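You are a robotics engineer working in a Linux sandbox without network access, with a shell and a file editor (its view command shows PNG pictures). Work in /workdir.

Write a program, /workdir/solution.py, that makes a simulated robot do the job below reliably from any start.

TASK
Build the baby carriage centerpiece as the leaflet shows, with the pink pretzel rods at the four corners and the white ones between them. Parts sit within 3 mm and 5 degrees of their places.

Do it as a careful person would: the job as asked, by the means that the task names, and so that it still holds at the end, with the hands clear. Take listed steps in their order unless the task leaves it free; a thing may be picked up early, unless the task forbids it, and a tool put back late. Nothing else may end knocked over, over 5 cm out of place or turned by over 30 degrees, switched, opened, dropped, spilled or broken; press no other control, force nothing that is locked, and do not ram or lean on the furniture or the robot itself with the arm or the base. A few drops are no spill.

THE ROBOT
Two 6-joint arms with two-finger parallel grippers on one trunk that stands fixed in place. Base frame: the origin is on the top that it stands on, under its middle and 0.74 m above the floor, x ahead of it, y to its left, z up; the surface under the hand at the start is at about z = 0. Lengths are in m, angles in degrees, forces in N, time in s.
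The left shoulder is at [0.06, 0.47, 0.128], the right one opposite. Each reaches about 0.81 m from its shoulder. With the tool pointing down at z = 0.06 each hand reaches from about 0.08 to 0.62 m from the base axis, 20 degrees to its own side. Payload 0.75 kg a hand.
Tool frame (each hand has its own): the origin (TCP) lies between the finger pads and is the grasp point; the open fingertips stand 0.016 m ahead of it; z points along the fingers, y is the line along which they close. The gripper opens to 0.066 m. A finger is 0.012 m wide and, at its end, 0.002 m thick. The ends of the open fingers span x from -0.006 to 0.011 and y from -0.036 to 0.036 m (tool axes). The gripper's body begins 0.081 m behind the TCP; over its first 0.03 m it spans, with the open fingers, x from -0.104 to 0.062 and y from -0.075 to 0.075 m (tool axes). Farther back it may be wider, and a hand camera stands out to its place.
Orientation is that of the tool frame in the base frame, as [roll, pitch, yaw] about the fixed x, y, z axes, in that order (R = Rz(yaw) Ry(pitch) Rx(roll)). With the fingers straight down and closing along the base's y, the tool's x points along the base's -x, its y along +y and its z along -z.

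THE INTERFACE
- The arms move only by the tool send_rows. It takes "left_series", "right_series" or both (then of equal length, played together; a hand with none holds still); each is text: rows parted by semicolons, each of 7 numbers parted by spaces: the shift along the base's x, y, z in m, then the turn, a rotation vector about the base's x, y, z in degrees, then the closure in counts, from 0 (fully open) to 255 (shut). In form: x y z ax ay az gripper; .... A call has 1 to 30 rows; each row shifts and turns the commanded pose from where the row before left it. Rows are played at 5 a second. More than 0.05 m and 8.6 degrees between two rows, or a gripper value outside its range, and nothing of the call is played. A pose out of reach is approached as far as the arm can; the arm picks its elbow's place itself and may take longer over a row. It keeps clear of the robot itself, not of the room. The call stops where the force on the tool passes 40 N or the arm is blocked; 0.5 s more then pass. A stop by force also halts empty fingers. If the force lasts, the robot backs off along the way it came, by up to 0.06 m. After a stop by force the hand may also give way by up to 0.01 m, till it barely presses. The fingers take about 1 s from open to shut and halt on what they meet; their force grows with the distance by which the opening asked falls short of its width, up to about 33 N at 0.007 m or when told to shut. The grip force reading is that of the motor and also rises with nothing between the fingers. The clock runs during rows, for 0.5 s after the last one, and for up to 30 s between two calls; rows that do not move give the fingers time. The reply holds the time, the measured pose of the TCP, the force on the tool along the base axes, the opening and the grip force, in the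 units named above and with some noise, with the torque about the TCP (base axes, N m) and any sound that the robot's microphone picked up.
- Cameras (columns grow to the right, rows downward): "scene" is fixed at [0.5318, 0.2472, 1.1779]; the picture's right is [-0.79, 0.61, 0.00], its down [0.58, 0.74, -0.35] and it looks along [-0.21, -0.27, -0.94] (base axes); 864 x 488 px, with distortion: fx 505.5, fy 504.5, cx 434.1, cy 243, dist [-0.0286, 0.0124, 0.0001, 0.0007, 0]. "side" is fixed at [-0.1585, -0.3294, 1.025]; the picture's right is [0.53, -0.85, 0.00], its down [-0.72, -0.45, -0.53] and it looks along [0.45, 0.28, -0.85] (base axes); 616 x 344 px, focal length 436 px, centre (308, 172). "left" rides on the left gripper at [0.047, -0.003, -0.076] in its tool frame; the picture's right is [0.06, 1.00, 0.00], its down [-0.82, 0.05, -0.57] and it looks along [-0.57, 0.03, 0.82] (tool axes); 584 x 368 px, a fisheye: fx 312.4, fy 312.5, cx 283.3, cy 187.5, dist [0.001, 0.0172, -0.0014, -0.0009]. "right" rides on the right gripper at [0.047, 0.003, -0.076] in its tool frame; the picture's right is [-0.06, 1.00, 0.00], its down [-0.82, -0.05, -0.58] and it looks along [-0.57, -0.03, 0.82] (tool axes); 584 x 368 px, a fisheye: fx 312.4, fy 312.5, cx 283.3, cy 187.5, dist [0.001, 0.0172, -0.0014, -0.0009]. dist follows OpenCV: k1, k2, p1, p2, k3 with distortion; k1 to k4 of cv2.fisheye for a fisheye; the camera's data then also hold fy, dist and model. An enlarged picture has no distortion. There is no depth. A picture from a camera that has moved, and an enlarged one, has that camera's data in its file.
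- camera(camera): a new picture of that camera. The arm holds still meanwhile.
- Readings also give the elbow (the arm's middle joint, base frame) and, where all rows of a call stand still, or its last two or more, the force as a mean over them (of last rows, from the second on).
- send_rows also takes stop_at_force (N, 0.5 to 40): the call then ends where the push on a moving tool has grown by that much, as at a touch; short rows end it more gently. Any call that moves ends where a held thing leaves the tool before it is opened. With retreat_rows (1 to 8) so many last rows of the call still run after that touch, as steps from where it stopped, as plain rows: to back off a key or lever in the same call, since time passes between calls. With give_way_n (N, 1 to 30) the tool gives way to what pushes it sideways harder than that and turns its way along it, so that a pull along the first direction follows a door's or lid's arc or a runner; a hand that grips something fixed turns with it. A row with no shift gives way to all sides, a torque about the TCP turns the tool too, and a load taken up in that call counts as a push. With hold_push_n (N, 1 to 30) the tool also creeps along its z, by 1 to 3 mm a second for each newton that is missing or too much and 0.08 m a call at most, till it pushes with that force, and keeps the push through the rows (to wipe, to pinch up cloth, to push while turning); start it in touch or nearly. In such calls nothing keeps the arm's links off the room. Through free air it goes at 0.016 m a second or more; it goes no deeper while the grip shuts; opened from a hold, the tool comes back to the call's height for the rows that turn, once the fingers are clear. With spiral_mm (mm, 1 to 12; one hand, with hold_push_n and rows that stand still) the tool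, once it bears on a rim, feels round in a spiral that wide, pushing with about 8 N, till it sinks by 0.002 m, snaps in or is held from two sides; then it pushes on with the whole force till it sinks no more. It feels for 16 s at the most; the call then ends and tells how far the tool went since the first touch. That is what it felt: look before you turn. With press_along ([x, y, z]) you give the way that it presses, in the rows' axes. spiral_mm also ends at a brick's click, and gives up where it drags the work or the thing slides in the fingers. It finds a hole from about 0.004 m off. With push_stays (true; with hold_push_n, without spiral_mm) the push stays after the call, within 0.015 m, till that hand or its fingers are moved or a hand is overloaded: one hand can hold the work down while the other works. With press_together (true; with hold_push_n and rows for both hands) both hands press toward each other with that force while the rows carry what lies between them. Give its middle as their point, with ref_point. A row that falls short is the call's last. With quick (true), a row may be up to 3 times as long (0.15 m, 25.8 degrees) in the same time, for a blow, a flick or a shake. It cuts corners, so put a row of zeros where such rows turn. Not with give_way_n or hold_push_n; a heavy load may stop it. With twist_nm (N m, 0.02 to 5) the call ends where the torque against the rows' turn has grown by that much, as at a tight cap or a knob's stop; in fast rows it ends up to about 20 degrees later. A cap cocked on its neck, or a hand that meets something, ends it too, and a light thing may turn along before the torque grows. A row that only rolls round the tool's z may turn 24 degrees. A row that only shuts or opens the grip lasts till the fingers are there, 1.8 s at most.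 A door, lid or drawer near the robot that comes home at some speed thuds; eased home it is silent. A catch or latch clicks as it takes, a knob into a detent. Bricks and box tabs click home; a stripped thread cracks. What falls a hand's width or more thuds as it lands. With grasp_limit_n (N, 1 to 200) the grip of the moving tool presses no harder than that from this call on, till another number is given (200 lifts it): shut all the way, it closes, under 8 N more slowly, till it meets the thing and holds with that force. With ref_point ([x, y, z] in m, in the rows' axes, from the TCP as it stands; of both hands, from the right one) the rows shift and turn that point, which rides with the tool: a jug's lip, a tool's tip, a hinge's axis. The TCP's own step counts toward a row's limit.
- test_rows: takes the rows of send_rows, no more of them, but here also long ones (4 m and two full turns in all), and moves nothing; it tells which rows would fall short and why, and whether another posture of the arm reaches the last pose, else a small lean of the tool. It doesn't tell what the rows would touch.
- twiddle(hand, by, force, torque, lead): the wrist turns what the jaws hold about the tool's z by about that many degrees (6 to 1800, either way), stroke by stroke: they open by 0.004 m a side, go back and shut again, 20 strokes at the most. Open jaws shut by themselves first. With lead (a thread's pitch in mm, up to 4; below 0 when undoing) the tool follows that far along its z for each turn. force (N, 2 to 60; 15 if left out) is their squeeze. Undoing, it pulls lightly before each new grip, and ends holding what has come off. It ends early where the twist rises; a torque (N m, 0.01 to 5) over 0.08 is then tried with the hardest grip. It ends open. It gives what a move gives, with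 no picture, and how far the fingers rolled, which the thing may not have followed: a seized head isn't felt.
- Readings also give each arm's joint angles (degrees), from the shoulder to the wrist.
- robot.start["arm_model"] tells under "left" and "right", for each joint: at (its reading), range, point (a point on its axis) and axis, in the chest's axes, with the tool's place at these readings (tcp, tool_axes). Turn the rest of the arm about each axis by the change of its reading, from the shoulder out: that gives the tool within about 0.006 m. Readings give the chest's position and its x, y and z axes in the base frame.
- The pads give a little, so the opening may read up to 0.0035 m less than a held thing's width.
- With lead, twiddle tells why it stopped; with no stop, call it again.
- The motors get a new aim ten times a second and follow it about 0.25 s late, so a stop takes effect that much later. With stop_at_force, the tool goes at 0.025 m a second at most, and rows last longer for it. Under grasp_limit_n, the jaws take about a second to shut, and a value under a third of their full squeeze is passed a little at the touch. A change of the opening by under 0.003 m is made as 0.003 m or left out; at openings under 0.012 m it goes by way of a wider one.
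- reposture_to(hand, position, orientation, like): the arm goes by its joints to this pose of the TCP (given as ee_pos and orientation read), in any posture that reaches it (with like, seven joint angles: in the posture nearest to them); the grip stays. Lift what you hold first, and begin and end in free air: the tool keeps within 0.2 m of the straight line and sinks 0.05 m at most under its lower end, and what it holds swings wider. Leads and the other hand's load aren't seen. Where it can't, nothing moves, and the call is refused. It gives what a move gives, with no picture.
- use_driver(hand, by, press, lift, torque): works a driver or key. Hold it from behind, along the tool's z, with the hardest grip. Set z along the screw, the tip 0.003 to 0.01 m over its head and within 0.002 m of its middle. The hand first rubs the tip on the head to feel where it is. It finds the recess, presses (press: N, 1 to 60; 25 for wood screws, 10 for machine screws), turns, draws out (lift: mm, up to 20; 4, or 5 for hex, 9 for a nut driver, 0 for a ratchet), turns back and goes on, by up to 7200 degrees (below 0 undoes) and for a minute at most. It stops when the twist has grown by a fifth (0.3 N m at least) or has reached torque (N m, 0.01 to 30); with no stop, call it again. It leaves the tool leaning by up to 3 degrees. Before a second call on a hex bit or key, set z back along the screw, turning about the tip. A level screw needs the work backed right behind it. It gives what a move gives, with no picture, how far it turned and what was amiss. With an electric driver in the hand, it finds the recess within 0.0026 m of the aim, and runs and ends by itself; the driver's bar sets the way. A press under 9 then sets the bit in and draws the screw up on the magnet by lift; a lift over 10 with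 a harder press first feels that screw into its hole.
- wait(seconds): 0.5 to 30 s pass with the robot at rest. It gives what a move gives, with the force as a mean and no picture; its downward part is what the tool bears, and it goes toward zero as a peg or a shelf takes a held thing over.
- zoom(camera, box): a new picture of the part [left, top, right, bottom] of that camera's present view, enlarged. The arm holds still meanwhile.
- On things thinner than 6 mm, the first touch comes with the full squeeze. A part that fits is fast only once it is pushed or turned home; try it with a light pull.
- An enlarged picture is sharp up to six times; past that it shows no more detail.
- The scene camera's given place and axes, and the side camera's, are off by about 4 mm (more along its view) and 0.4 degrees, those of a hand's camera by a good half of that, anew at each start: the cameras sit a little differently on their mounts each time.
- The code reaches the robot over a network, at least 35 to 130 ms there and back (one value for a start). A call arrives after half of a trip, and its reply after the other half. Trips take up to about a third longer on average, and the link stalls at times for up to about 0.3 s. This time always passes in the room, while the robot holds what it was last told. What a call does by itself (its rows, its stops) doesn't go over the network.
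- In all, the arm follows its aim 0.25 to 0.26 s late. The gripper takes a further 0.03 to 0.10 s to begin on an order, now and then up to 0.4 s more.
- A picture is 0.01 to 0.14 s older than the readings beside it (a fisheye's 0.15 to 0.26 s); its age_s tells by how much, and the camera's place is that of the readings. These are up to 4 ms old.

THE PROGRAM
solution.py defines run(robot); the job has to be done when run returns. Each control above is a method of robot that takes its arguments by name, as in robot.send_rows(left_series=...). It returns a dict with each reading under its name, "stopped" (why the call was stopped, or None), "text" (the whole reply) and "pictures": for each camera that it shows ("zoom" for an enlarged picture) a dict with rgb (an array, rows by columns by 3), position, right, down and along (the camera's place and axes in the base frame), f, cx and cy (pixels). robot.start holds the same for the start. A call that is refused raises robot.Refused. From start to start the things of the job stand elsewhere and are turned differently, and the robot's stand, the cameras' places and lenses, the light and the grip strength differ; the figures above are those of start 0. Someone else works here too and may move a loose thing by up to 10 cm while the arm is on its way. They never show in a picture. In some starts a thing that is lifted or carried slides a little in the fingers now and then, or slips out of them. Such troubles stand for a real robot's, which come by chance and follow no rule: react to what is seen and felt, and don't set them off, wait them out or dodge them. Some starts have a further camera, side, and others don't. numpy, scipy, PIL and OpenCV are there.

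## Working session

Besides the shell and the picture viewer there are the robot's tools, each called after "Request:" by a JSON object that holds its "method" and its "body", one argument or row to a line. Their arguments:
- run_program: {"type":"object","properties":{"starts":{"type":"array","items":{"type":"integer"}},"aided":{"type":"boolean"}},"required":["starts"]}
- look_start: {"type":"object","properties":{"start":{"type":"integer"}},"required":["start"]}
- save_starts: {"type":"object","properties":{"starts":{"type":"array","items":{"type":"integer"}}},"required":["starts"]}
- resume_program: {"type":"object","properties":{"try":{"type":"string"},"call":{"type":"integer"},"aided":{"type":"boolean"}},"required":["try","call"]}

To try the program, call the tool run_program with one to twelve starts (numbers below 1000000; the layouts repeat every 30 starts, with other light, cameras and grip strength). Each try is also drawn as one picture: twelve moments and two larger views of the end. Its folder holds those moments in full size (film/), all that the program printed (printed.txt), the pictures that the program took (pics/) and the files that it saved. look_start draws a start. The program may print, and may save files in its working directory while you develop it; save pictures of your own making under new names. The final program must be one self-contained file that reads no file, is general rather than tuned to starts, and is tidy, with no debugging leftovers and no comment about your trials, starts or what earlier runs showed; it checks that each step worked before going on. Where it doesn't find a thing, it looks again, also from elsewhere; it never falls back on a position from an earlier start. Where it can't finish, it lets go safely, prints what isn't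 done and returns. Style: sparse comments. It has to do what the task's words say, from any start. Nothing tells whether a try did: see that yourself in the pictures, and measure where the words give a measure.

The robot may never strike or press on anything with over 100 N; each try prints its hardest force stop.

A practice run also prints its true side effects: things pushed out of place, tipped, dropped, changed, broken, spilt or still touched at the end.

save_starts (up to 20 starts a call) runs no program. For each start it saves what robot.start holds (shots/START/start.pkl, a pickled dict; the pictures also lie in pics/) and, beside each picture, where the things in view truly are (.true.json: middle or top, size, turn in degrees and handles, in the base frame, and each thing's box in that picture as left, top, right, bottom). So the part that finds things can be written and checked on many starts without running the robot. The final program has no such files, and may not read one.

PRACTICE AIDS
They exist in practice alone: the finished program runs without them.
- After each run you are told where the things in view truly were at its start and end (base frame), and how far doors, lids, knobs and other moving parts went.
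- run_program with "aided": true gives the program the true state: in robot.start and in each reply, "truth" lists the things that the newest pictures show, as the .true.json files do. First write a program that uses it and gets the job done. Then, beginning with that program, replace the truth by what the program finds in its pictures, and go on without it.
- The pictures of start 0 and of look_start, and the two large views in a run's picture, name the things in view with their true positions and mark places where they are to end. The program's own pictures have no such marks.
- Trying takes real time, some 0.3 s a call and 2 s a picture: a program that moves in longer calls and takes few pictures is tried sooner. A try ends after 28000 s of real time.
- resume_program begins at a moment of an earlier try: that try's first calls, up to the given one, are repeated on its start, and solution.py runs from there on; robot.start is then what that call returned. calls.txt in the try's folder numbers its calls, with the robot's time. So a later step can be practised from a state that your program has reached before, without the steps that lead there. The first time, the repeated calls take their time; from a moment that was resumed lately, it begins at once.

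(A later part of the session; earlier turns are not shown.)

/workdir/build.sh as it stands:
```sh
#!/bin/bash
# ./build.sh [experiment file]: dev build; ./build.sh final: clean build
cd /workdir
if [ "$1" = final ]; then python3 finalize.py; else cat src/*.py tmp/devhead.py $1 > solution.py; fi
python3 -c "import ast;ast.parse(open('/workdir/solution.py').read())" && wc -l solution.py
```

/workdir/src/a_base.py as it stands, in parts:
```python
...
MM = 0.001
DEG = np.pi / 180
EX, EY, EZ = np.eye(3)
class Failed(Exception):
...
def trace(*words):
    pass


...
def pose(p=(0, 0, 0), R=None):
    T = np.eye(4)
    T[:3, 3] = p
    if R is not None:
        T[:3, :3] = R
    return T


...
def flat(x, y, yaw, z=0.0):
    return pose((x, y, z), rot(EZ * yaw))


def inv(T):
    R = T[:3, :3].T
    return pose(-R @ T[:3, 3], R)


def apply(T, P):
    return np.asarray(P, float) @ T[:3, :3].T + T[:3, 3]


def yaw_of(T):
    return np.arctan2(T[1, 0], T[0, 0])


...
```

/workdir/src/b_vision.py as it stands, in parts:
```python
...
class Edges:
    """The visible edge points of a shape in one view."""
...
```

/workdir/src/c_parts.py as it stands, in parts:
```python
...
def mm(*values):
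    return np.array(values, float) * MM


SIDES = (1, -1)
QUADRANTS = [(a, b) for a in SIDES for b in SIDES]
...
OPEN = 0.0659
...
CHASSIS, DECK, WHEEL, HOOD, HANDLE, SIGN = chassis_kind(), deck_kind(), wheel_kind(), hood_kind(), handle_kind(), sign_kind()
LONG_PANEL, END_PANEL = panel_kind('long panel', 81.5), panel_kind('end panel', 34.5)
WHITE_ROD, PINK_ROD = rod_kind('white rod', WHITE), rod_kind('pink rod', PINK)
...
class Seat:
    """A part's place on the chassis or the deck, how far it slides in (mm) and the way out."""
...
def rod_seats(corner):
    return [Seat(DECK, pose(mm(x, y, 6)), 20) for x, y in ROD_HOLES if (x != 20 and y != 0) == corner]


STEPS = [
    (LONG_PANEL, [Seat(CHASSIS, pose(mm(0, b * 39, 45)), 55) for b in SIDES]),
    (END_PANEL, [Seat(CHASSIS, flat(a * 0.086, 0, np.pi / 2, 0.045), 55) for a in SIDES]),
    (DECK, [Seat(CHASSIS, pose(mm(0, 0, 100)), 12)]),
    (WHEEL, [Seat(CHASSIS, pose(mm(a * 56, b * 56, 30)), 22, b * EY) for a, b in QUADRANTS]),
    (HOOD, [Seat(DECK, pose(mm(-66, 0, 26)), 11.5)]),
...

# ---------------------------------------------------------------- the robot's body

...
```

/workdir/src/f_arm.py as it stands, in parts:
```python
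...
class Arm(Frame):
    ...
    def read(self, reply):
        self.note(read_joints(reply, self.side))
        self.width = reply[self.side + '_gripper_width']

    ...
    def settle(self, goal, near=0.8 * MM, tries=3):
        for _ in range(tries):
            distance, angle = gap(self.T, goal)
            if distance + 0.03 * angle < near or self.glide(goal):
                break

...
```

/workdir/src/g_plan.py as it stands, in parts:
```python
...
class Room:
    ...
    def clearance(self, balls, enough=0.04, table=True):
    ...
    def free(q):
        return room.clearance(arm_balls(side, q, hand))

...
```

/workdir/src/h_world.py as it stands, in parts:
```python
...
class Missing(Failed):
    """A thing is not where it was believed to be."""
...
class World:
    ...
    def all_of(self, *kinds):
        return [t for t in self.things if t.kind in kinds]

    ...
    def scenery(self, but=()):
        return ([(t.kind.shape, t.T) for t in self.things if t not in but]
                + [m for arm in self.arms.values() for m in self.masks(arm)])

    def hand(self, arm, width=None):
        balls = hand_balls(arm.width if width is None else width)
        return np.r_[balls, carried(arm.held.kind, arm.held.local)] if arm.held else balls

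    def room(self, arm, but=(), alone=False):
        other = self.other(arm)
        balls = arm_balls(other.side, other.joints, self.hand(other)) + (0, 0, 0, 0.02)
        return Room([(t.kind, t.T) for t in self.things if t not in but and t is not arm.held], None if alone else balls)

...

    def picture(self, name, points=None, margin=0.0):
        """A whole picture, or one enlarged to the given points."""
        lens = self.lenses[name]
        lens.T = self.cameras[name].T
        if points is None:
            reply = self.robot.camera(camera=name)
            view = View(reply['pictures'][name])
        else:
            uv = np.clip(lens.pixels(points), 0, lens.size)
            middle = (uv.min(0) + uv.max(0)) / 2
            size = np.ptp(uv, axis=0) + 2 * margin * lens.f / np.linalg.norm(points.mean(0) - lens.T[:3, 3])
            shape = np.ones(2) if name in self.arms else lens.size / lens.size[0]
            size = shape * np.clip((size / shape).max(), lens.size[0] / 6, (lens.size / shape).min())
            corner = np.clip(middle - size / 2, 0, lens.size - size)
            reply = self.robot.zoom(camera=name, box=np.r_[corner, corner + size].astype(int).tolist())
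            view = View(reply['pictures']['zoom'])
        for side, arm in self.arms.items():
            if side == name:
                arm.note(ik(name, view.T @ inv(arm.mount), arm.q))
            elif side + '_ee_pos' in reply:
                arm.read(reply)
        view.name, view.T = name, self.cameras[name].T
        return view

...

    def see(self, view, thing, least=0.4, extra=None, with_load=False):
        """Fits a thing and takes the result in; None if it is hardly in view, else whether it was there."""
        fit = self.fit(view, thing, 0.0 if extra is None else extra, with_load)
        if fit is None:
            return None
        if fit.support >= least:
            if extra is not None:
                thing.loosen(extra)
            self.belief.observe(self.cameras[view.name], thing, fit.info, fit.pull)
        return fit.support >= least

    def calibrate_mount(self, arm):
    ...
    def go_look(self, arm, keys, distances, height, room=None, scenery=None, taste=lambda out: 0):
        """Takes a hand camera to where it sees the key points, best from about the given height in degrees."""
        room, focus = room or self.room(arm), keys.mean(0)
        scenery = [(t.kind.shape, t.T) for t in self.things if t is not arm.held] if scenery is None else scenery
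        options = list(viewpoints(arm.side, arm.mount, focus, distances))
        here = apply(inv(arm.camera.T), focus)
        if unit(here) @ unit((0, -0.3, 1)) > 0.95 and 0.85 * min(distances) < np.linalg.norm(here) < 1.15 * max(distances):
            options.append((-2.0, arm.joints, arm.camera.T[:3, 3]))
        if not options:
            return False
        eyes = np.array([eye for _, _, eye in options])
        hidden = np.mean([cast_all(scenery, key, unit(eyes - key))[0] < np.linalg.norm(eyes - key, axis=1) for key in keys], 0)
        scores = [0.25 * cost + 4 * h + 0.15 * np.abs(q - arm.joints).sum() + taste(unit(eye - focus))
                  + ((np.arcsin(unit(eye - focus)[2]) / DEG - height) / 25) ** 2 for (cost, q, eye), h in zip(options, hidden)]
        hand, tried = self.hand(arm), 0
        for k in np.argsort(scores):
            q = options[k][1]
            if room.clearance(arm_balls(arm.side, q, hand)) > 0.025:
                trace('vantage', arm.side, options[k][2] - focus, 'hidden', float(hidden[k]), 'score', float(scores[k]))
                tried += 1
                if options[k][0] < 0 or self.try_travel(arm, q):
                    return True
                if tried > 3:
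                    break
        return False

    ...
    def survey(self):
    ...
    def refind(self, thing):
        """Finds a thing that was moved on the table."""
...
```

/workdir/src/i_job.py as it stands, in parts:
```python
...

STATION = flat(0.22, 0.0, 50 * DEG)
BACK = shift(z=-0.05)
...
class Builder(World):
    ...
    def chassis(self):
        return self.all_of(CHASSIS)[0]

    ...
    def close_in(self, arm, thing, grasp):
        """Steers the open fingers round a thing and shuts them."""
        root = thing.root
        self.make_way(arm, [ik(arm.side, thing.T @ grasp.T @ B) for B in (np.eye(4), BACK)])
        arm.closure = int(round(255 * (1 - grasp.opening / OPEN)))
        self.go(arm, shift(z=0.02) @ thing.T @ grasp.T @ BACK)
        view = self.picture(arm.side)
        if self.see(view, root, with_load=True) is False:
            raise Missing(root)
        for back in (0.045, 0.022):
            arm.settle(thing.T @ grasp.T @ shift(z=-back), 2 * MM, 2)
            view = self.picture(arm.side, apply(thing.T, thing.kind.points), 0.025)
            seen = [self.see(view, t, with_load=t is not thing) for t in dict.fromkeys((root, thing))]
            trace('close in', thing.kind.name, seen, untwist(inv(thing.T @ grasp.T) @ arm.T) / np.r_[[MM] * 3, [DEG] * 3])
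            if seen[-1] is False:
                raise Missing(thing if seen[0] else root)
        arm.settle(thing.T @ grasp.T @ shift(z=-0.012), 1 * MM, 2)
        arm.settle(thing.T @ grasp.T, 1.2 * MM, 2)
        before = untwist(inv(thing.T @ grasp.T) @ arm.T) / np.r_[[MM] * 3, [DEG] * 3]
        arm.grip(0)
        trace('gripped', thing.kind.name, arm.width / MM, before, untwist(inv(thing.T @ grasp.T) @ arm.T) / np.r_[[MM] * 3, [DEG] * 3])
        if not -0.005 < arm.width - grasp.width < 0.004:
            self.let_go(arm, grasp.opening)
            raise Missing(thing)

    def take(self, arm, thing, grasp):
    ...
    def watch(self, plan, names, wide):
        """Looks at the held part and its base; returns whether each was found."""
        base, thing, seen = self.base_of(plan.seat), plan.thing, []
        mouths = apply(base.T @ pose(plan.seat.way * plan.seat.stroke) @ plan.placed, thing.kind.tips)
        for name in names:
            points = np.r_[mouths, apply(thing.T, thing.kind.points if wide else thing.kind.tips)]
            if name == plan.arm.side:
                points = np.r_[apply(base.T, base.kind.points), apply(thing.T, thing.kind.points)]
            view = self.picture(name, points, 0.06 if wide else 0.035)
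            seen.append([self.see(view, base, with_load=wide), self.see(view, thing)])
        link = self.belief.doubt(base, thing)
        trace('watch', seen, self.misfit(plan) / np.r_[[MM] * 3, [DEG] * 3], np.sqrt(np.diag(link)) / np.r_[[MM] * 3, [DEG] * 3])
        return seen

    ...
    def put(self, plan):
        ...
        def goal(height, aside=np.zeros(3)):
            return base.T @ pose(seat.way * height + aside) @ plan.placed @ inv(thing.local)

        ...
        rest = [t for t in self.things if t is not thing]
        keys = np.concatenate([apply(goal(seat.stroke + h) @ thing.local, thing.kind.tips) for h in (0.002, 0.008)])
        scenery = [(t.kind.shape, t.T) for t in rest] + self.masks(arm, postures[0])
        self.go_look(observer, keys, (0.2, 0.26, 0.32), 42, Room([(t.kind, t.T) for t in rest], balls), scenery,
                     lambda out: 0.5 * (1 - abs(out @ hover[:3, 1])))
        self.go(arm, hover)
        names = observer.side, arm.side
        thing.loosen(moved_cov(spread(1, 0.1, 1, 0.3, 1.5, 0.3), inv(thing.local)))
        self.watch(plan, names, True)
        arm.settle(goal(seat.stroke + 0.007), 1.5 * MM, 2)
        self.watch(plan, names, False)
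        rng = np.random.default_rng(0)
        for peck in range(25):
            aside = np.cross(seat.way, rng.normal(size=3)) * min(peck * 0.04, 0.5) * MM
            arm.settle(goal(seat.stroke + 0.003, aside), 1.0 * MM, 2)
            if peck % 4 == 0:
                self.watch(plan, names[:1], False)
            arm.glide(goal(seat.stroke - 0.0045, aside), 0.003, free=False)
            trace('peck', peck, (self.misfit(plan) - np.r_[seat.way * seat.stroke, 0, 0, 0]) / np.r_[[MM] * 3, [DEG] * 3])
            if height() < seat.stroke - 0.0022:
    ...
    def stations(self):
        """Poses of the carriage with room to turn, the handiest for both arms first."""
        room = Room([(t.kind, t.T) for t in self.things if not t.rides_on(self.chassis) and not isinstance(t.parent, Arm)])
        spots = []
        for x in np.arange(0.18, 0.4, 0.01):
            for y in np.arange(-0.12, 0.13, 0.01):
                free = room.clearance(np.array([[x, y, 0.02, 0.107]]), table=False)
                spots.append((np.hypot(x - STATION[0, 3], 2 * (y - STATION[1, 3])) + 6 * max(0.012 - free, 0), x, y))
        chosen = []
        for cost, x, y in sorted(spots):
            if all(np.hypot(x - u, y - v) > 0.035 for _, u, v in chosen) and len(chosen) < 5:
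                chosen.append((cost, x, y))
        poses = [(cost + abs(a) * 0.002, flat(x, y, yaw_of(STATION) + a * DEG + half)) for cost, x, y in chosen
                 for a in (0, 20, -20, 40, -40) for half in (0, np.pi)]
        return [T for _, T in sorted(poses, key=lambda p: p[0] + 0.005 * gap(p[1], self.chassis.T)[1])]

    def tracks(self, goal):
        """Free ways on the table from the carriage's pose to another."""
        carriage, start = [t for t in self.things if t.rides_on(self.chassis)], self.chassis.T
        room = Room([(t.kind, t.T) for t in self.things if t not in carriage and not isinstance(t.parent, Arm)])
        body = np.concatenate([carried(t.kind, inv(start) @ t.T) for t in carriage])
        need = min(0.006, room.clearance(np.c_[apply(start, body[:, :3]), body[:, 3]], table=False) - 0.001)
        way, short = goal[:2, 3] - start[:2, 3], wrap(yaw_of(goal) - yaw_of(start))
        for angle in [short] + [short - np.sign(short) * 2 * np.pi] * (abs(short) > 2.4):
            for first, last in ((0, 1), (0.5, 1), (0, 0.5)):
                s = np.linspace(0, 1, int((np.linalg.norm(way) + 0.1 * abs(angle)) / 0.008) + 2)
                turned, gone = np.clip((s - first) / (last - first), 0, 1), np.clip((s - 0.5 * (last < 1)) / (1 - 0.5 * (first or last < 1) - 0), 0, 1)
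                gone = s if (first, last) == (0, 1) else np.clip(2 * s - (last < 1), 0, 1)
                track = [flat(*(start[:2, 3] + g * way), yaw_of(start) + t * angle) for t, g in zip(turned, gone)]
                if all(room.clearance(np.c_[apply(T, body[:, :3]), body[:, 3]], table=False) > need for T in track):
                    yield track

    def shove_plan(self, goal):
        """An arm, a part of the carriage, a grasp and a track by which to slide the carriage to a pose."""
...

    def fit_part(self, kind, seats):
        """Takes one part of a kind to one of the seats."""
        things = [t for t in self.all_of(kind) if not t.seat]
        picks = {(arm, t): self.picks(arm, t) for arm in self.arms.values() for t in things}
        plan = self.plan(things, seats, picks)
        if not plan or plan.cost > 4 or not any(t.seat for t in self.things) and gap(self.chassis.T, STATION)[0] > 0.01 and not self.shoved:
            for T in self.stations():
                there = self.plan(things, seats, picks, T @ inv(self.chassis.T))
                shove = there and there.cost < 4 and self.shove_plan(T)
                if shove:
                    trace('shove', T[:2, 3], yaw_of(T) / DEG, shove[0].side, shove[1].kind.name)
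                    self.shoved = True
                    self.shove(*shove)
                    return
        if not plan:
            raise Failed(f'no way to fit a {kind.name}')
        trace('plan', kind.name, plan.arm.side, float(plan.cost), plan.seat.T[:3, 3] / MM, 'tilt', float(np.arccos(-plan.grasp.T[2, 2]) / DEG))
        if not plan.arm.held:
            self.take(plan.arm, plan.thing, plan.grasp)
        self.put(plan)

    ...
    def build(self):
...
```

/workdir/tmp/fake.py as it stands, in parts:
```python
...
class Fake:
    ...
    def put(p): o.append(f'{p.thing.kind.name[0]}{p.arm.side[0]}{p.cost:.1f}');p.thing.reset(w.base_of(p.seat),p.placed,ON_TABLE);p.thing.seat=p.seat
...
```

```bash
cd /workdir && python3 - <<'EOF'
s=open('src/i_job.py').read()
i=s.index("        for angle in [short] + ["); j=s.index("                if all(room.clearance(np.c_[apply(T, body")
s=s[:i]+'''        s = np.linspace(0, 1, int((np.linalg.norm(way) + 0.1 * abs(short)) / 0.007) + 3)
        early, late = np.clip(2 * s, 0, 1), np.clip(2 * s - 1, 0, 1)
        for angle in (short, short - np.sign(short) * 2 * np.pi)[:2 if abs(short) > 2.4 else 1]:
            for gone, turned in ((s, s), (early, late), (late, early)):
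                track = [flat(*(start[:2, 3] + g * way), yaw_of(start) + t * angle) for g, t in zip(gone, turned)]
'''+s[j:]
open('src/i_job.py','w').write(s)
EOF
(./py tmp/fake.py 0 1 2 3 4 5 6 7 8 9 > tmp/o1.txt 2>&1 &  ./py tmp/fake.py 10 11 12 13 14 15 16 17 18 19 > tmp/o2.txt 2>&1; wait); cat tmp/o1.txt tmp/o2.txt | cut -c1-260
```

```text
0 7s <l chas 0.22,-0.00,-130> ll0.0 ll0.1 el0.0 el0.1 dr0.0 wl0.7 <l deck 0.22,-0.00,50> wl0.7 <l deck 0.26,-0.00,50> wl1.0 <l deck 0.22,-0.00,-150> wl1.5 <l deck 0.22,-0.00,50> hr0.1 hr1.3 wr0.0 wr0.0 wr0.2 wr0.2 pr0.1 pr0.5 pr1.8 pr2.6 sr0.4
1 7s <l chas 0.22,-0.00,-130> ll0.0 ll0.1 el0.0 el0.1 dr0.0 wl0.8 <l deck 0.22,-0.00,50> wl0.8 <l deck 0.26,-0.00,50> wl1.5 <l deck 0.22,-0.00,-150> wl1.6 <l deck 0.22,-0.00,50> hr0.1 hr1.3 wr0.0 wr0.0 wr0.2 wr0.2 pr0.1 pr0.5 pr1.8 pr2.6 sr0.4
2 7s <l chas 0.22,-0.00,-130> ll0.0 ll0.1 el0.0 el0.1 dr0.0 wl0.7 <l deck 0.22,-0.00,50> wl0.8 <l deck 0.26,-0.00,50> wl1.0 <l deck 0.22,-0.00,-150> wl1.6 hr0.1 <l deck 0.22,-0.00,50> hr1.8 wr0.0 wr0.0 wr0.2 wr0.9 pr0.0 pr0.5 pr1.7 pr2.5 sr0.4
3 7s <l chas 0.22,-0.00,50> ll0.0 ll0.1 el0.0 el0.1 dr0.0 wl1.4 <l deck 0.22,-0.00,-130> wl1.4 <l deck 0.26,-0.00,-130> wl1.0 <l deck 0.22,-0.00,30> wl1.5 <l deck 0.22,-0.00,-130> hr0.1 hr1.3 wr0.0 wr0.0 wr0.2 wr0.2 pr0.1 pr0.5 pr1.8 pr2.6 sr0.4
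4 7s <l chas 0.22,-0.00,-130> ll0.0 ll0.1 el0.0 el0.1 dr0.1 wl0.7 <l deck 0.22,-0.00,50> wl0.8 <l deck 0.26,-0.00,50> wl1.0 <l deck 0.22,-0.00,-150> wl1.6 hr0.1 hr1.1 wr0.0 wr0.0 wr0.0 wr0.1 pr0.2 pr0.5 pr0.9 pr1.0 sr0.4
5 3s <l chas 0.21,-0.00,50> ll0.0 ll0.1 el0.0 el0.1 dr0.0 wl0.7 <l deck 0.21,-0.00,-130> wl0.7 <l deck 0.21,-0.00,-150> wl3.6 <l deck 0.21,-0.00,-90> wl1.4 FAILED no way to fit a hood
6 4s <l chas 0.22,-0.00,-130> ll0.0 ll0.1 el0.0 el0.1 dr0.0 wl0.7 <l deck 0.22,-0.00,50> wl0.8 <l deck 0.26,-0.00,50> wl1.0 <l deck 0.22,-0.00,-150> wl1.6 hr0.1 FAILED no way to fit a handle
7 6s <l chas 0.22,-0.00,-130> ll0.0 ll0.1 el0.0 el0.1 dr0.0 wl0.8 <l deck 0.22,-0.00,50> wl0.8 <l deck 0.26,-0.00,50> wl1.2 <l deck 0.22,-0.00,-150> wl1.6 hr0.2 hr1.1 wr0.0 wr0.0 wr0.0 wr0.1 pr0.2 pr0.6 pr0.6 pr1.7 sr0.4
8 4s <l chas 0.22,-0.00,50> ll0.0 ll0.1 el0.0 el0.1 dr0.0 wl0.7 <l deck 0.22,-0.00,-130> wl0.8 <l deck 0.26,-0.00,-130> wl1.0 <l deck 0.22,-0.00,30> wl1.6 hr0.2 FAILED no way to fit a handle
9 8s <l chas 0.22,-0.00,50> ll0.0 ll0.1 el0.0 el0.1 dr0.0 wl0.7 <l deck 0.22,-0.00,-130> wl0.8 <l deck 0.26,-0.00,-130> wl1.0 <l deck 0.22,-0.00,30> wl1.6 hr0.2 hr3.1 wr0.0 wr0.0 wr0.0 wr0.2 pr0.2 pr0.6 pr0.9 pr1.0 sr0.4
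10 4s <l chas 0.22,-0.00,50> ll0.0 ll0.1 el0.0 el0.1 dr0.0 wl0.7 <l deck 0.22,-0.00,-130> wl0.8 <l deck 0.22,-0.00,-150> wl1.6 <r deck 0.22,-0.00,30> wl1.6 hr0.2 FAILED no way to fit a handle
11 6s <l chas 0.22,-0.00,-130> ll0.0 ll0.1 el0.0 el0.1 dr0.0 wl0.8 <l deck 0.22,-0.00,50> wl0.8 <l deck 0.26,-0.00,50> wl1.1 <l deck 0.22,-0.00,-150> wl1.6 hr0.1 hr1.2 wr0.0 wr0.0 wr0.0 wr0.1 pr0.2 pr0.5 pr0.9 pr1.0 sr0.4
12 5s <l chas 0.22,-0.00,50> ll0.0 ll0.1 el0.0 el0.1 dr0.0 wl0.7 <l deck 0.22,-0.00,-130> wl0.8 <l deck 0.26,-0.00,-130> wl1.0 <l deck 0.22,-0.00,30> wl1.6 <l deck 0.22,-0.00,-130> hr0.1 FAILED no way to fit a handle
13 4s <l chas 0.22,-0.00,-130> ll0.0 ll0.1 el0.0 el0.1 dr0.0 wl0.8 <l deck 0.22,-0.00,50> wl0.8 <l deck 0.26,-0.00,50> wl1.3 <l deck 0.22,-0.00,-150> wl1.6 hr0.1 FAILED no way to fit a handle
14 4s <l chas 0.22,-0.00,50> ll0.0 ll0.1 el0.0 el0.1 dr0.0 wl0.7 <l deck 0.22,-0.00,-130> wl0.8 <l deck 0.26,-0.00,-130> wl1.0 <l deck 0.22,-0.00,30> wl1.6 hr0.1 FAILED no way to fit a handle
15 7s <l chas 0.22,-0.00,-130> ll0.0 ll0.1 el0.0 el0.1 dr0.0 wl0.8 <l deck 0.22,-0.00,50> wl0.8 <l deck 0.26,-0.00,50> wl1.2 <l deck 0.22,-0.00,-150> wl1.6 hr0.2 <l deck 0.22,-0.00,50> hr1.3 wr0.0 wr0.0 wr0.2 wr0.2 pr0.1 pr0.5 pr1.8 pr2.6 sr0.4
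16 4s <l chas 0.22,-0.00,50> ll0.0 ll0.1 el0.0 el0.1 dr0.0 wl0.7 <l deck 0.22,-0.00,-130> wl0.8 <l deck 0.26,-0.00,-130> wl1.0 <l deck 0.22,-0.00,30> wl1.6 hr0.1 FAILED no way to fit a handle
17 7s <l chas 0.25,-0.00,50> ll0.0 ll0.3 el0.0 el0.1 dr0.0 wl1.0 <l deck 0.25,-0.00,-130> wl1.0 <l deck 0.29,-0.00,-130> wl0.7 <l deck 0.25,-0.00,30> wl2.2 hr0.3 <l deck 0.25,-0.00,-130> hr1.6 wr0.0 wr0.2 wr0.2 wr0.6 pr0.1 pr0.2 pr1.6 pr3.0 sr0.6
18 4s <l chas 0.22,-0.00,50> ll0.0 ll0.1 el0.0 el0.1 dr0.0 wl0.7 <l deck 0.22,-0.00,-130> wl0.8 <l deck 0.26,-0.00,-130> wl1.2 <l deck 0.22,-0.00,30> wl1.6 <l deck 0.22,-0.00,-130> FAILED no way to fit a hood
19 4s <l chas 0.22,-0.00,50> ll0.0 ll0.1 el0.0 el0.1 dr0.0 wl0.7 <l deck 0.22,-0.00,-130> wl0.7 <l deck 0.22,-0.00,-150> wl1.5 <r deck 0.22,-0.00,30> wl1.5 hr0.1 FAILED no way to fit a handle
```

```bash
cd /workdir && sed -i 's/STATION = flat(0.22, 0.0, 50 \* DEG)/STATION = flat(0.23, 0.0, 30 * DEG)/' src/i_job.py && ./py tmp/fake.py 0 3 7 17 | cut -c1-220; cat > tmp/x_job.py <<'EOF'
def main(robot):
    w = Builder(robot)
    try: w.build()
    except Failed as e: print('FAILED', e)
EOF
cat > tmp/x_first.py <<'EOF'
del STEPS[3:]
def main(robot):
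    w = Builder(robot)
    try: w.build()
    except Failed as e: print('FAILED', e)
EOF
./build.sh tmp/x_first.py
```

```text
0 10s <l chas 0.23,-0.00,-150> ll0.0 ll0.7 el0.0 el0.1 dr0.0 wl1.7 <r deck 0.23,-0.00,30> wl1.7 <l deck 0.19,-0.00,30> wl3.2 <r deck 0.23,-0.00,-130> wl0.8 <r deck 0.23,-0.00,30> hr0.0 hr1.3 wr0.0 wr0.0 wr0.2 wr0.2 pr0.2
3 12s <l chas 0.23,-0.00,-150> ll0.0 ll0.7 el0.0 el0.1 dr0.0 wl1.7 <r deck 0.23,-0.00,30> wl1.7 <l deck 0.23,-0.00,10> wl1.7 <r deck 0.23,-0.00,-130> wl1.4 <r deck 0.23,-0.00,30> hr0.0 hr1.3 wr0.0 wr0.0 wr0.2 wr0.2 pr0.1
7 6s <l chas 0.23,-0.00,-150> ll0.0 ll0.7 el0.0 el0.1 dr0.0 wl1.8 wl2.7 <r deck 0.23,-0.00,30> wl1.8 <l deck 0.23,-0.00,10> wl3.8 hr0.0 hr1.3 wr0.0 wr0.0 wr0.2 wr0.9 pr0.2 pr0.2 pr1.0 pr1.8 <r hood 0.23,-0.00,30> sr0.7
17 5s <l chas 0.25,-0.00,30> ll0.0 ll1.7 el0.0 el0.1 dr0.0 wl2.2 wl2.7 <l deck 0.25,-0.00,-150> wl2.2 <l deck 0.25,-0.00,-130> wl1.0 hr0.0 hr1.6 wr0.0 wr0.2 wr0.2 wr0.6 pr0.1 pr0.2 pr1.6 pr3.0 sr0.6
1843 solution.py
```

Request:
{"method": "run_program", "body": {
  "starts": [3]
}}

```text
start 3: the program ran to its end; ended at 438 s after 243 calls; force stops 0; side effects: wc deck is still touched; picture: runs/011_start3/film.png
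truly, at the start (base frame, m): carriage chassis middle [0.316, -0.039, 0.056], turned 140.0 degrees; long side panel middle [0.296, 0.247, 0.035], turned -77.0 degrees; short end panel middle [0.234, 0.284, 0.035], turned -77.0 degrees; long side panel middle [0.347, 0.258, 0.035], turned -77.0 degrees; short end panel middle [0.257, 0.186, 0.035], turned -77.0 degrees; carriage wheel middle [0.143, 0.257, 0.035], turned -77.0 degrees; carriage wheel middle [0.163, 0.17, 0.035], turned -77.0 degrees; carriage wheel middle [0.186, 0.268, 0.035], turned -77.0 degrees; carriage wheel middle [0.207, 0.18, 0.035], turned -77.0 degrees; carriage deck middle [0.497, -0.265, 0.026], turned -163.0 degrees; carriage hood middle [0.319, -0.233, 0.03], turned -94.0 degrees; carriage handle middle [0.412, -0.447, 0.005], turned 35.0 degrees; heart sign middle [0.302, -0.341, 0.113], turned -90.0 degrees; pink pretzel rod middle [0.203, -0.311, 0.073], turned -90.0 degrees; white pretzel rod middle [0.247, -0.311, 0.073], turned -90.0 degrees; pink pretzel rod middle [0.247, -0.351, 0.073], turned -90.0 degrees
truly, at the end (base frame, m): carriage chassis middle [0.191, -0.064, 0.056], turned -153.0 degrees; long side panel middle [0.203, 0.061, 0.002], turned 30.0 degrees; short end panel middle [0.322, 0.084, 0.002], turned -62.0 degrees; long side panel middle [0.263, -0.043, 0.069], turned -148.0 degrees; short end panel middle [0.183, -0.029, 0.047], turned -59.0 degrees; carriage wheel middle [0.143, 0.257, 0.036], turned -77.0 degrees; carriage wheel middle [0.163, 0.17, 0.036], turned -77.0 degrees; carriage wheel middle [0.187, 0.268, 0.036], turned -77.0 degrees; carriage wheel middle [0.207, 0.18, 0.036], turned -77.0 degrees; carriage deck middle [0.228, 0.002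, 0.138], turned -150.0 degrees; carriage hood middle [0.319, -0.233, 0.03], turned -94.0 degrees; carriage handle middle [0.412, -0.447, 0.005], turned 35.0 degrees; heart sign middle [0.302, -0.341, 0.113], turned -90.0 degrees; pink pretzel rod middle [0.203, -0.311, 0.073], turned -90.0 degrees; white pretzel rod middle [0.247, -0.311, 0.073], turned -90.0 degrees; pink pretzel rod middle [0.247, -0.351, 0.073], turned -90.0 degrees
FAILED the deck does not go in
real 535s cpu 27s calls 243
```

```bash
cd /workdir && cut -c1-170 runs/011_start3/trace.txt | head -90
```

```text
6 11s survey scene chassis 0.78
7 11s survey scene panel rack 0.8
8 11s survey scene rod rack 0.66
9 11s survey scene deck 0.91
10 11s survey scene leaflet 0.99
11 11s survey scene hood 0.75
12 11s survey scene handle 0.72
12 11s shove [ 0.23 -0.  ] 30.0 left chassis
17 33s close in chassis [True] [ -0.34   0.83 -45.47  -0.24  -0.21   0.11]
19 35s close in chassis [True] [  0.03   1.13 -22.92  -0.26   0.01   0.14]
24 43s gripped chassis 17.9 [ 0.34 -0.08 -0.62 -0.12 -0.1  -0.21] [ 0.41 -0.15 -0.8  -0.06 -0.09 -0.22]
30 57s shoved [1.16 0.52 0.   0.01 0.01 0.19]
30 57s plan long panel left 0.0 [ 0. 39. 45.] tilt 0.0
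34 66s close in long panel [True, True] [ -1.06  -0.12 -44.94  -0.09   0.26   0.12]
36 68s close in long panel [True, True] [  0.02  -0.27 -22.36   0.05  -0.31   0.27]
39 73s gripped long panel 2.8 [-0.06 -0.36 -0.5   0.03  0.05 -0.12] [-0.08 -0.27 -0.5   0.02  0.05 -0.12]
40 76s lifted 2.8
40 76s vantage right [ 0.07 -0.25  0.18] hidden 0.0 score 0.68
45 90s watch [[False, True], [False, True]] [-2.38 -0.61 75.73  0.13  2.85  0.41] [3.1  2.11 2.71 0.72 0.8  0.49]
48 93s watch [[False, True], [False, True]] [-3.22  0.63 61.72  0.4   1.02 -0.19] [2.96 1.99 2.49 0.63 0.65 0.48]
50 95s watch [[False, True]] [-0.85 -0.31 58.2  -0.22  0.04 -0.15] [2.95 1.98 2.47 0.6  0.64 0.47]
51 97s peck 0 [-0.14  0.54 -5.1   0.09  0.06  0.09]
52 101s home [-0.46  0.02 -2.2  -0.    0.23 -0.19]
56 105s watch [[False, False], [False, True]] [-0.14 -0.14  1.4   0.6   1.44 -0.14] [0.69 0.68 1.68 1.31 1.33 0.63]
56 105s plan long panel left 0.84 [  0. -39.  45.] tilt 30.0
61 116s close in long panel [True, True] [  0.63   0.11 -45.22   0.13   0.1   -0.01]
64 120s close in long panel [True, True] [  0.9    0.33 -22.9   -0.25   0.57  -0.03]
68 126s gripped long panel 2.8 [-0.79 -0.39 -0.03  0.06  0.08  0.15] [-0.82 -0.4  -0.15  0.04  0.02  0.3 ]
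69 129s lifted 2.8
69 129s vantage right [ 0.02 -0.18  0.18] hidden 0.0 score -0.32
73 139s watch [[False, True], [False, True]] [-2.06  2.04 73.5   0.7   4.06 -0.25] [2.42 1.42 1.76 0.55 0.6  0.67]
77 143s watch [[False, True], [False, True]] [-0.9   0.15 60.82  0.09 -0.05 -0.13] [2.41 1.42 1.76 0.49 0.53 0.64]
80 146s watch [[False, True]] [ 0.36  0.29 57.56  0.18 -0.02 -0.07] [2.41 1.42 1.74 0.48 0.52 0.63]
81 149s peck 0 [-0.04 -0.71 -4.74 -0.08  0.06  0.24]
82 153s home [-0.86 -0.49  1.43 -0.27  0.28  0.1 ]
83 155s home [ 0.15  0.34  0.2  -0.12  0.05 -0.11]
87 159s watch [[False, False], [False, True]] [-0.   -0.16  0.09  0.69 -0.09 -0.01] [0.7  0.67 1.94 1.24 1.48 0.72]
87 159s plan end panel left 0.0 [86.  0. 45.] tilt 0.0
93 176s close in end panel [True, True] [  0.6    1.36 -44.94   0.32  -0.39  -0.22]
95 178s close in end panel [True, True] [ -0.04   0.43 -21.06   0.18   0.04   0.28]
99 184s gripped end panel 2.8 [ 0.62 -0.11 -0.76  0.02  0.07 -0.1 ] [ 0.89 -0.86 -0.65  0.22  0.1  -0.11]
100 187s lifted 2.8
100 187s vantage right [-0.13 -0.23  0.18] hidden 0.0 score 0.68
105 201s watch [[False, True], [False, True]] [ 0.02 -0.62 73.4   0.47  0.47 -0.11] [2.3  3.1  2.22 0.33 0.4  0.78]
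108 204s watch [[False, True], [False, True]] [ 0.5  -0.84 62.56 -0.35 -0.17  0.11] [2.26 2.97 2.03 0.27 0.33 0.74]
111 207s watch [[False, True]] [-0.17  1.46 58.55  0.23  0.06  0.15] [2.25 2.93 2.   0.26 0.32 0.74]
112 210s peck 0 [ 0.15  0.55 -4.46  0.14  0.    0.09]
113 214s home [ 0.14 -1.42  4.63 -0.7   0.09  0.05]
114 216s home [ 0.22 -1.37  2.02 -0.63 -0.01 -0.03]
115 218s home [ 0.01 -0.69  1.71 -0.44 -0.09 -0.02]
119 222s watch [[False, False], [False, False]] [ 0.  0.  0.  0.  0. -0.] [0.7 0.7 2.  1.5 1.5 1.5]
119 222s plan end panel left 0.11 [-86.   0.  45.] tilt 15.0
123 230s close in end panel [True, True] [ -0.28   0.07 -44.76   0.44  -0.38   0.32]
125 232s close in end panel [True, True] [ -0.35  -0.15 -22.42   0.04  -0.    -0.  ]
128 237s gripped end panel 2.8 [-0.65  0.63  0.36 -0.05  0.07 -0.14] [-0.63  0.53  0.35 -0.17  0.09 -0.12]
129 240s lifted 2.8
129 240s vantage right [-0.06 -0.21  0.15] hidden 0.0 score 0.43
134 251s watch [[False, True], [False, True]] [ 2.52 -2.78 70.82  0.79  0.3   0.25] [2.41 2.89 1.92 0.3  0.32 0.91]
137 253s watch [[False, True], [False, True]] [ 0.21 -1.11 62.62 -0.45 -0.06 -0.14] [2.41 2.85 1.82 0.25 0.27 0.89]
139 255s watch [[False, True]] [-0.38 -0.29 57.99 -0.01  0.09  0.18] [2.41 2.84 1.8  0.24 0.26 0.89]
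140 258s peck 0 [ 0.07  0.25 -4.62 -0.05  0.1  -0.04]
141 262s home [-0.35 -1.48  1.53 -0.39  0.03 -0.16]
142 264s home [-0.56 -2.19  1.43 -0.6   0.17 -0.04]
143 265s home [-0.51 -2.1   1.43 -0.59  0.16 -0.03]
147 269s watch [[False, True], [False, True]] [ 0.    0.02  0.7   1.05 -0.24  0.06] [0.68 0.68 1.38 0.32 0.43 0.8 ]
147 269s plan deck right 0.0 [  0.   0. 100.] tilt 0.0
154 290s close in deck [True] [  0.19   0.7  -45.42  -0.01  -0.09  -0.09]
156 292s close in deck [True] [  0.36   0.57 -22.65   0.04   0.15   0.22]
161 300s gripped deck 21.5 [-0.31  0.02  0.33 -0.07  0.12 -0.27] [-0.22  0.44  0.15 -0.22  0.18 -0.28]
162 304s lifted 21.5
162 304s vantage left [0.07 0.25 0.18] hidden 0.0 score 0.76
166 315s watch [[False, True], [False, True]] [-0.03  3.33 26.71  0.08 -0.14  0.09] [1.96 1.99 1.4  0.25 0.26 0.77]
170 319s watch [[False, True], [None, True]] [-0.32  0.65 18.59 -0.11  0.18  0.08] [1.94 1.96 1.36 0.23 0.25 0.77]
173 323s watch [[False, True]] [-0.01 -0.46 13.57 -0.14  0.08 -0.02] [1.94 1.96 1.34 0.22 0.24 0.77]
174 325s peck 0 [ 0.2  -0.36 -0.82  0.29 -0.35 -0.06]
177 330s peck 1 [ 0.02  0.3  -0.8   0.23 -0.36 -0.06]
180 336s peck 2 [ 0.46  0.37 -0.72 -0.02 -0.29 -0.19]
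183 341s peck 3 [ 0.59 -0.6  -0.68  0.23 -0.22 -0.15]
186 344s watch [[False, True]] [-0.15  0.7  16.9   0.18 -0.13 -0.1 ] [1.95 1.96 1.34 0.23 0.25 0.77]
187 346s peck 4 [ 1.03 -0.12 -1.35  0.07 -0.39 -0.18]
190 352s peck 5 [-0.52  0.48 -1.    0.17 -0.14  0.09]
193 357s peck 6 [ 0.98  0.35 -0.84  0.15 -0.23  0.09]
195 360s peck 7 [ 0.55  0.88 -1.41  0.13 -0.44 -0.07]
197 362s watch [[False, True]] [ 0.64  0.21 14.65  0.07 -0.27 -0.2 ] [1.95 1.97 1.34 0.23 0.25 0.77]
198 364s peck 8 [-0.31  0.5  -1.14  0.16 -0.11 -0.08]
200 368s peck 9 [ 0.3  -0.17 -1.36  0.06 -0.42  0.05]
202 372s peck 10 [ 0.35 -0.29 -1.46  0.02 -0.23 -0.18]
205 377s peck 11 [-0.12  0.29 -1.38  0.21 -0.23 -0.02]
208 380s watch [[False, True]] [ 0.24  0.45 15.87  0.03 -0.28 -0.05] [1.95 1.96 1.34 0.23 0.25 0.77]
209 383s peck 12 [ 1.12  0.71 -1.12  0.22 -0.31 -0.08]
```

```bash
cd /workdir && ./py rv.py 011_start3 30 34 36 44 45 50 s=480 c=3
```

```text
(no output)
```

View /workdir/tmp/a.png

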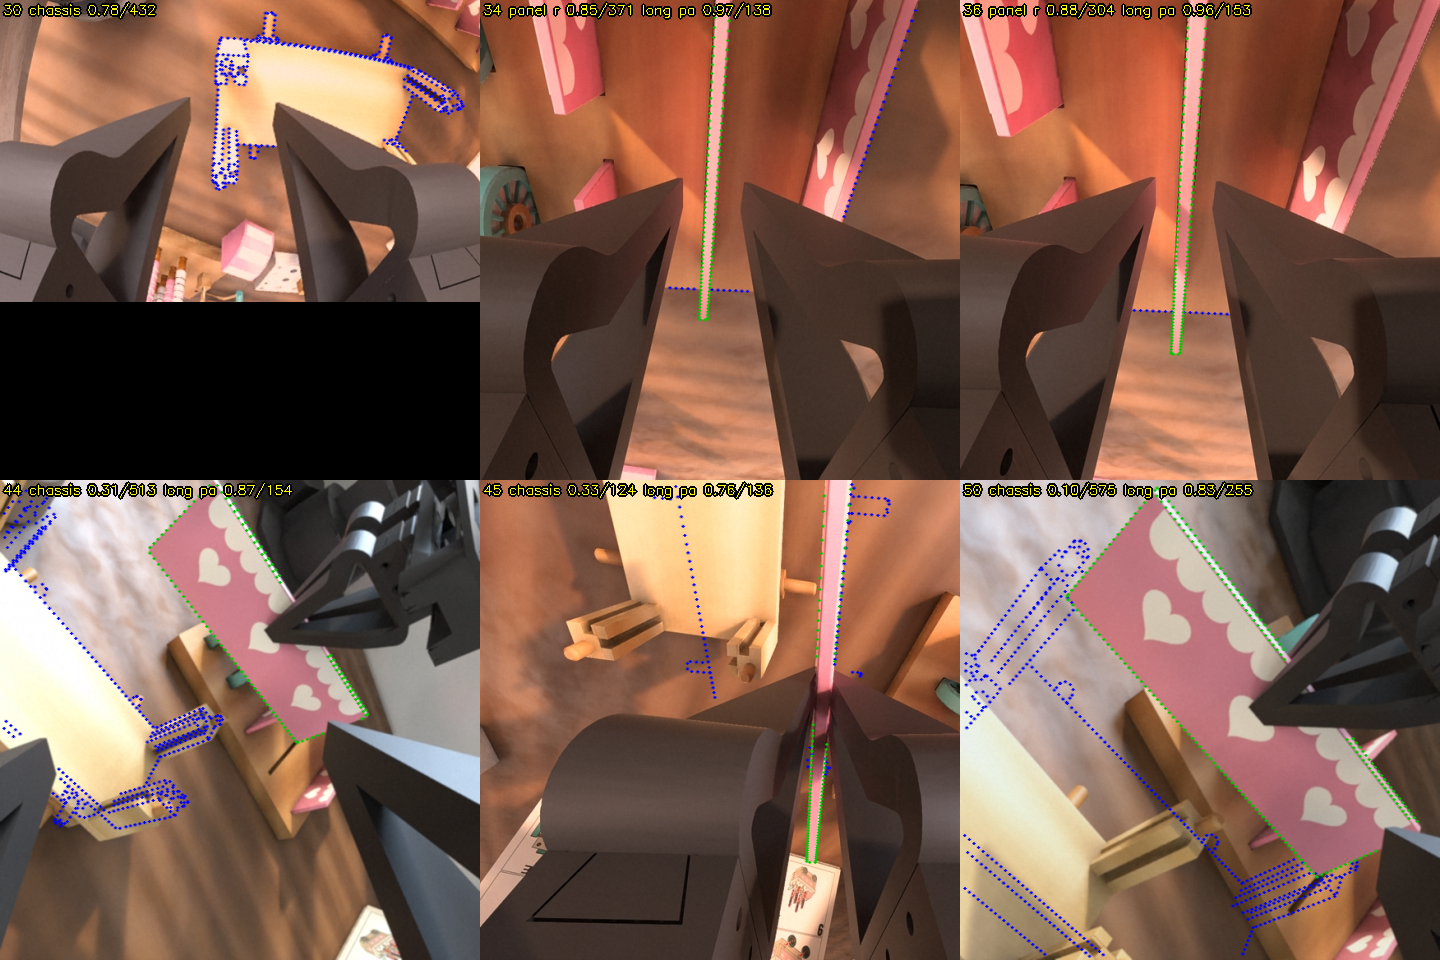

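```bash
cd /workdir && python3 - <<'EOF'
s=open('src/i_job.py').read()
s=s.replace('''        self.watch(plan, names, True)
        arm.settle(goal(seat.stroke + 0.007), 1.5 * MM, 2)
        self.watch(plan, names, False)
''','''        for wide in (True, False):
            seen = self.watch(plan, names, wide)
            if not any(found for found, _ in seen):
                raise Missing(base)
            if wide:
                arm.settle(goal(seat.stroke + 0.007), 1.5 * MM, 2)
''')
s=s.replace('''            if name == plan.arm.side:
                points = np.r_[apply(base.T, base.kind.points), apply(thing.T, thing.kind.points)]
            view = self.picture(name, points, 0.06 if wide else 0.035)
''','''            if name == plan.arm.side:
                view = self.picture(name, self.in_sight(name, [base, thing]), 0.008)
            else:
                view = self.picture(name, points, 0.06 if wide else 0.035)
''')
s=s.replace("view = self.picture(arm.side, apply(thing.T, thing.kind.points), 0.025)","view = self.picture(arm.side, self.in_sight(arm.side, [thing]), 0.035)")
s=s.replace("STATION = flat(0.23, 0.0, 30 * DEG)","STATION = flat(0.24, 0.0, 45 * DEG)")
s=s.replace("len(chosen) < 5:","len(chosen) < 10:")
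s=s.replace("for a in (0, 20, -20, 40, -40) for half","for a in (0, 18, -18, 36, -36) for half")
s=s.replace("(cost + abs(a) * 0.002,","(cost + abs(a) * 0.0015,")
i=s.index('    def fit_part(')
s=s[:i]+'''    def free(self, seats):
        return [s for s in seats if not any(t.seat is s for t in self.things)]

    def loose(self, kind):
        return [t for t in self.all_of(kind) if not t.seat]

    def reposition(self, steps, urgent):
        """Slides the carriage to where the arms best reach the free seats of these steps; returns whether it did."""
        jobs = []
        for kind, seats in steps:
            things = self.loose(kind)
            picks = {(arm, t): self.picks(arm, t) for arm in self.arms.values() for t in things}
            picks = dict([min(picks.items(), key=lambda p: min([c for c, _ in p[1]], default=9))] if picks else [])
            ease = min([c for found in picks.values() for c, _ in found], default=None)
            jobs += [(things, seat, picks, ease) for seat in self.free(seats) if ease is not None]

        def costs(T):
            plans = [(self.plan(things, [seat], picks, T @ inv(self.chassis.T)), ease) for things, seat, picks, ease in jobs]
            found = [min(p.cost - ease, 8) if p else 8 for p, ease in plans]
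            return sorted(found)[:2] if steps[0][0] is WHEEL else found

        now, options = costs(self.chassis.T), []
        if not jobs or max(now) < 3 and not urgent:
            return False
        for T in self.stations()[:70]:
            there = costs(T)
            if sum(there) < sum(now) - 1.5:
                options.append((sum(there) + 0.02 * len(options), T))
                if max(there) < 2 and self.shove_plan(T):
                    break
        for _, T in sorted(options, key=lambda o: o[0]):
            shove = self.shove_plan(T)
            if shove:
                trace('shove', T[:2, 3], yaw_of(T) / DEG, shove[0].side, shove[1].kind.name, np.array(now), np.array(costs(T)))
                self.shove(*shove)
                return True
        return False

    def fit_part(self, steps, fresh):
        """Takes one part of the first of these steps to its seat."""
        kind, seats = steps[0]

        def best_plan():
            things = self.loose(kind)
            return self.plan(things, self.free(seats), {(arm, t): self.picks(arm, t) for arm in self.arms.values() for t in things})

        plan = best_plan()
        if (fresh or not plan or plan.cost > 4) and self.reposition(steps, not plan):
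            plan = best_plan()
        if not plan:
            raise Failed(f'no way to fit a {kind.name}')
        trace('plan', kind.name, plan.arm.side, float(plan.cost), plan.seat.T[:3, 3] / MM, 'tilt', float(np.arccos(-plan.grasp.T[2, 2]) / DEG))
        if not plan.arm.held:
            self.take(plan.arm, plan.thing, plan.grasp)
        self.put(plan)

    def build(self):
        for arm in self.arms.values():
            self.calibrate_mount(arm)
        self.survey()
        for stage in STAGES:
            fresh, troubles = True, 0
            while steps := [(kind, seats) for kind, seats in stage if self.free(seats)]:
                try:
                    self.fit_part(steps, fresh)
                    fresh = False
                except Missing as trouble:
                    trace('trouble', str(trouble))
                    troubles += 1
                    if troubles > 2:
                        raise
                    self.refind(trouble.thing.root)
                    fresh = True
'''
open('src/i_job.py','w').write(s)

s=open('src/c_parts.py').read()
i=s.index('STEPS = ['); j=s.index("# ---------------------------------------------------------------- the robot's body")
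s=s[:i]+'''# The leaflet's steps, grouped by what the arms can do without moving the carriage.
STAGES = [
    [(LONG_PANEL, [Seat(CHASSIS, pose(mm(0, b * 39, 45)), 55) for b in SIDES]),
     (END_PANEL, [Seat(CHASSIS, flat(a * 0.086, 0, np.pi / 2, 0.045), 55) for a in SIDES])],
    [(DECK, [Seat(CHASSIS, pose(mm(0, 0, 100)), 12)])],
    [(WHEEL, [Seat(CHASSIS, pose(mm(a * 56, b * 56, 30)), 22, b * EY) for a, b in QUADRANTS])],
    [(HOOD, [Seat(DECK, pose(mm(-66, 0, 26)), 11.5)]),
     (HANDLE, [Seat(DECK, pose(mm(89, 0, 6)), 20)]),
     (WHITE_ROD, rod_seats(False)),
     (PINK_ROD, rod_seats(True)),
     (SIGN, [Seat(DECK, pose(mm(20, 0, 28)), 24)])],
]


'''+s[j:]
open('src/c_parts.py','w').write(s)

s=open('src/h_world.py').read()
s=s.replace('''    def picture(self, name, points=None, margin=0.0):''','''    def in_sight(self, name, things):
        """The points on some things' edges that a camera should see now; None if there are hardly any."""
        lens = self.lenses[name]
        lens.T = self.cameras[name].T
        points = np.concatenate([apply(t.T, Edges(t.kind.shape, t.T, lens, self.scenery([t]), 6).P) for t in things])
        return points if len(points) > 5 else None

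    def picture(self, name, points=None, margin=0.0):''')
s=s.replace("def see(self, view, thing, least=0.4,","def see(self, view, thing, least=0.45,")
s=s.replace('''        hand, tried = self.hand(arm), 0
''','''        hand, tried, arm.closure = self.hand(arm, OPEN), 0, 0
''')
open('src/h_world.py','w').write(s)
EOF
sed -i 's/del STEPS\[3:\]/del STAGES[3:]/' tmp/x_first.py
(./py tmp/fake.py 0 1 2 3 4 5 > tmp/o1.txt 2>&1 &  ./py tmp/fake.py 7 9 11 15 17 18 > tmp/o2.txt 2>&1; wait); cat tmp/o1.txt tmp/o2.txt | cut -c1-260; ./build.sh tmp/x_first.py
```

```text
0 21s <l chas 0.24,-0.00,-135> ll0.0 ll0.3 el0.0 el0.1 dr0.0 <r deck 0.28,-0.00,-135> wl0.7 wl1.9 <r deck 0.28,-0.00,45> wl0.7 wl1.9 hr0.1 hr1.3 wr0.0 wr0.2 wr0.2 wr0.5 pr0.0 pr0.9 pr1.9 <r hood 0.24,-0.00,27> pr1.3 sr1.0
1 8s ll0.1 ll1.3 el0.1 el2.3 dr0.0 wl0.7 wl1.4 <r deck 0.26,0.03,45> wl0.7 wl2.1 hr0.0 hr1.7 wr0.2 wr0.2 wr0.3 wr1.3 pr0.1 pr0.5 pr2.8 pr3.9 sr1.0
2 9s ll0.0 ll0.8 el0.0 el0.4 dr0.0 wl0.6 wl1.5 <r deck 0.26,-0.03,45> wl1.0 wl1.6 hr0.0 hr1.8 wr0.0 wr0.0 wr0.2 wr0.9 pr0.0 pr0.2 pr1.7 pr1.8 sr0.4
3 37s <l chas 0.24,-0.00,-135> ll0.0 ll0.3 el0.0 el0.1 dr0.0 <r deck 0.28,-0.00,-135> wl0.7 wl1.9 <r deck 0.28,-0.00,45> wl0.7 wl1.9 hr0.1 hr1.3 wr0.0 wr0.2 wr0.2 wr0.5 pr0.0 pr0.9 pr2.4 <r hood 0.24,-0.00,81> pr1.9 sr0.5
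4 20s <l chas 0.24,-0.00,-135> ll0.0 ll0.3 el0.0 el0.1 dr0.1 <r deck 0.28,-0.00,-135> wl0.7 wl2.0 <l deck 0.26,0.03,45> wl0.7 wl2.1 hr0.0 hr1.7 wr0.2 wr0.2 wr0.3 wr0.7 pr0.1 pr1.1 pr2.3 <l hood 0.24,-0.00,-135> pr0.0 sr0.4
5 27s <l chas 0.22,0.01,45> ll0.0 ll0.1 el0.0 el0.1 dr0.0 <l deck 0.29,0.03,63> wl0.7 wl0.7 <l deck 0.25,0.03,-135> wl0.7 wl1.8 <l deck 0.19,-0.01,63> hr0.1 FAILED no way to fit a handle
7 13s <l chas 0.24,-0.00,-135> ll0.0 ll0.3 el0.0 el0.1 dr0.0 <l deck 0.32,-0.00,-117> wl0.7 wl1.1 <r deck 0.26,-0.03,45> wl1.2 wl1.6 hr0.1 hr1.3 wr0.0 wr0.0 wr0.2 wr0.9 pr0.0 pr0.2 pr1.7 pr1.8 sr0.4
9 11s ll0.0 ll0.1 el0.0 el0.4 dr0.0 <r deck 0.28,-0.00,45> wl0.7 wl2.0 <r deck 0.26,-0.03,-135> wl1.0 wl1.6 hr0.3 hr1.3 wr0.0 wr0.0 wr0.2 wr0.9 pr0.0 pr0.2 pr1.7 pr1.8 sr0.4
11 13s ll0.0 ll0.1 el0.0 el0.1 dr0.1 <l deck 0.32,-0.00,-117> wl0.7 wl1.1 <r deck 0.28,-0.00,45> wl0.7 wl2.2 hr0.0 hr1.3 wr0.0 wr0.2 wr0.2 wr0.5 pr0.0 pl0.6 pr0.9 pr1.6 sr0.9
15 12s <l chas 0.24,-0.00,-135> ll0.0 ll0.3 el0.0 el0.1 dr0.0 <l deck 0.32,-0.00,-117> wl0.7 wl1.1 <l deck 0.26,0.03,45> wl0.7 wl2.1 hr0.0 hr1.7 wr0.2 wr0.2 wr0.3 wr1.2 pr0.1 pr0.5 pr2.8 pr3.9 sr1.0
17 11s <l chas 0.25,-0.00,45> ll0.0 ll0.4 el0.0 el0.1 dr0.0 <l deck 0.32,0.02,63> wl0.7 wl0.7 <l deck 0.23,0.04,-135> wl0.7 wl2.0 hr0.0 hr1.7 wr0.2 wr0.2 wr0.3 wr1.2 pr0.1 pr0.5 pr2.3 <l hood 0.24,-0.00,45> pr0.0 sr0.4
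18 15s <l chas 0.24,-0.00,45> ll0.0 ll0.3 el0.0 el0.1 dr0.0 <r deck 0.28,-0.00,45> wl0.7 wl2.1 <r deck 0.26,-0.03,-135> wl1.2 wl1.6 FAILED no way to fit a hood
1887 solution.py
```

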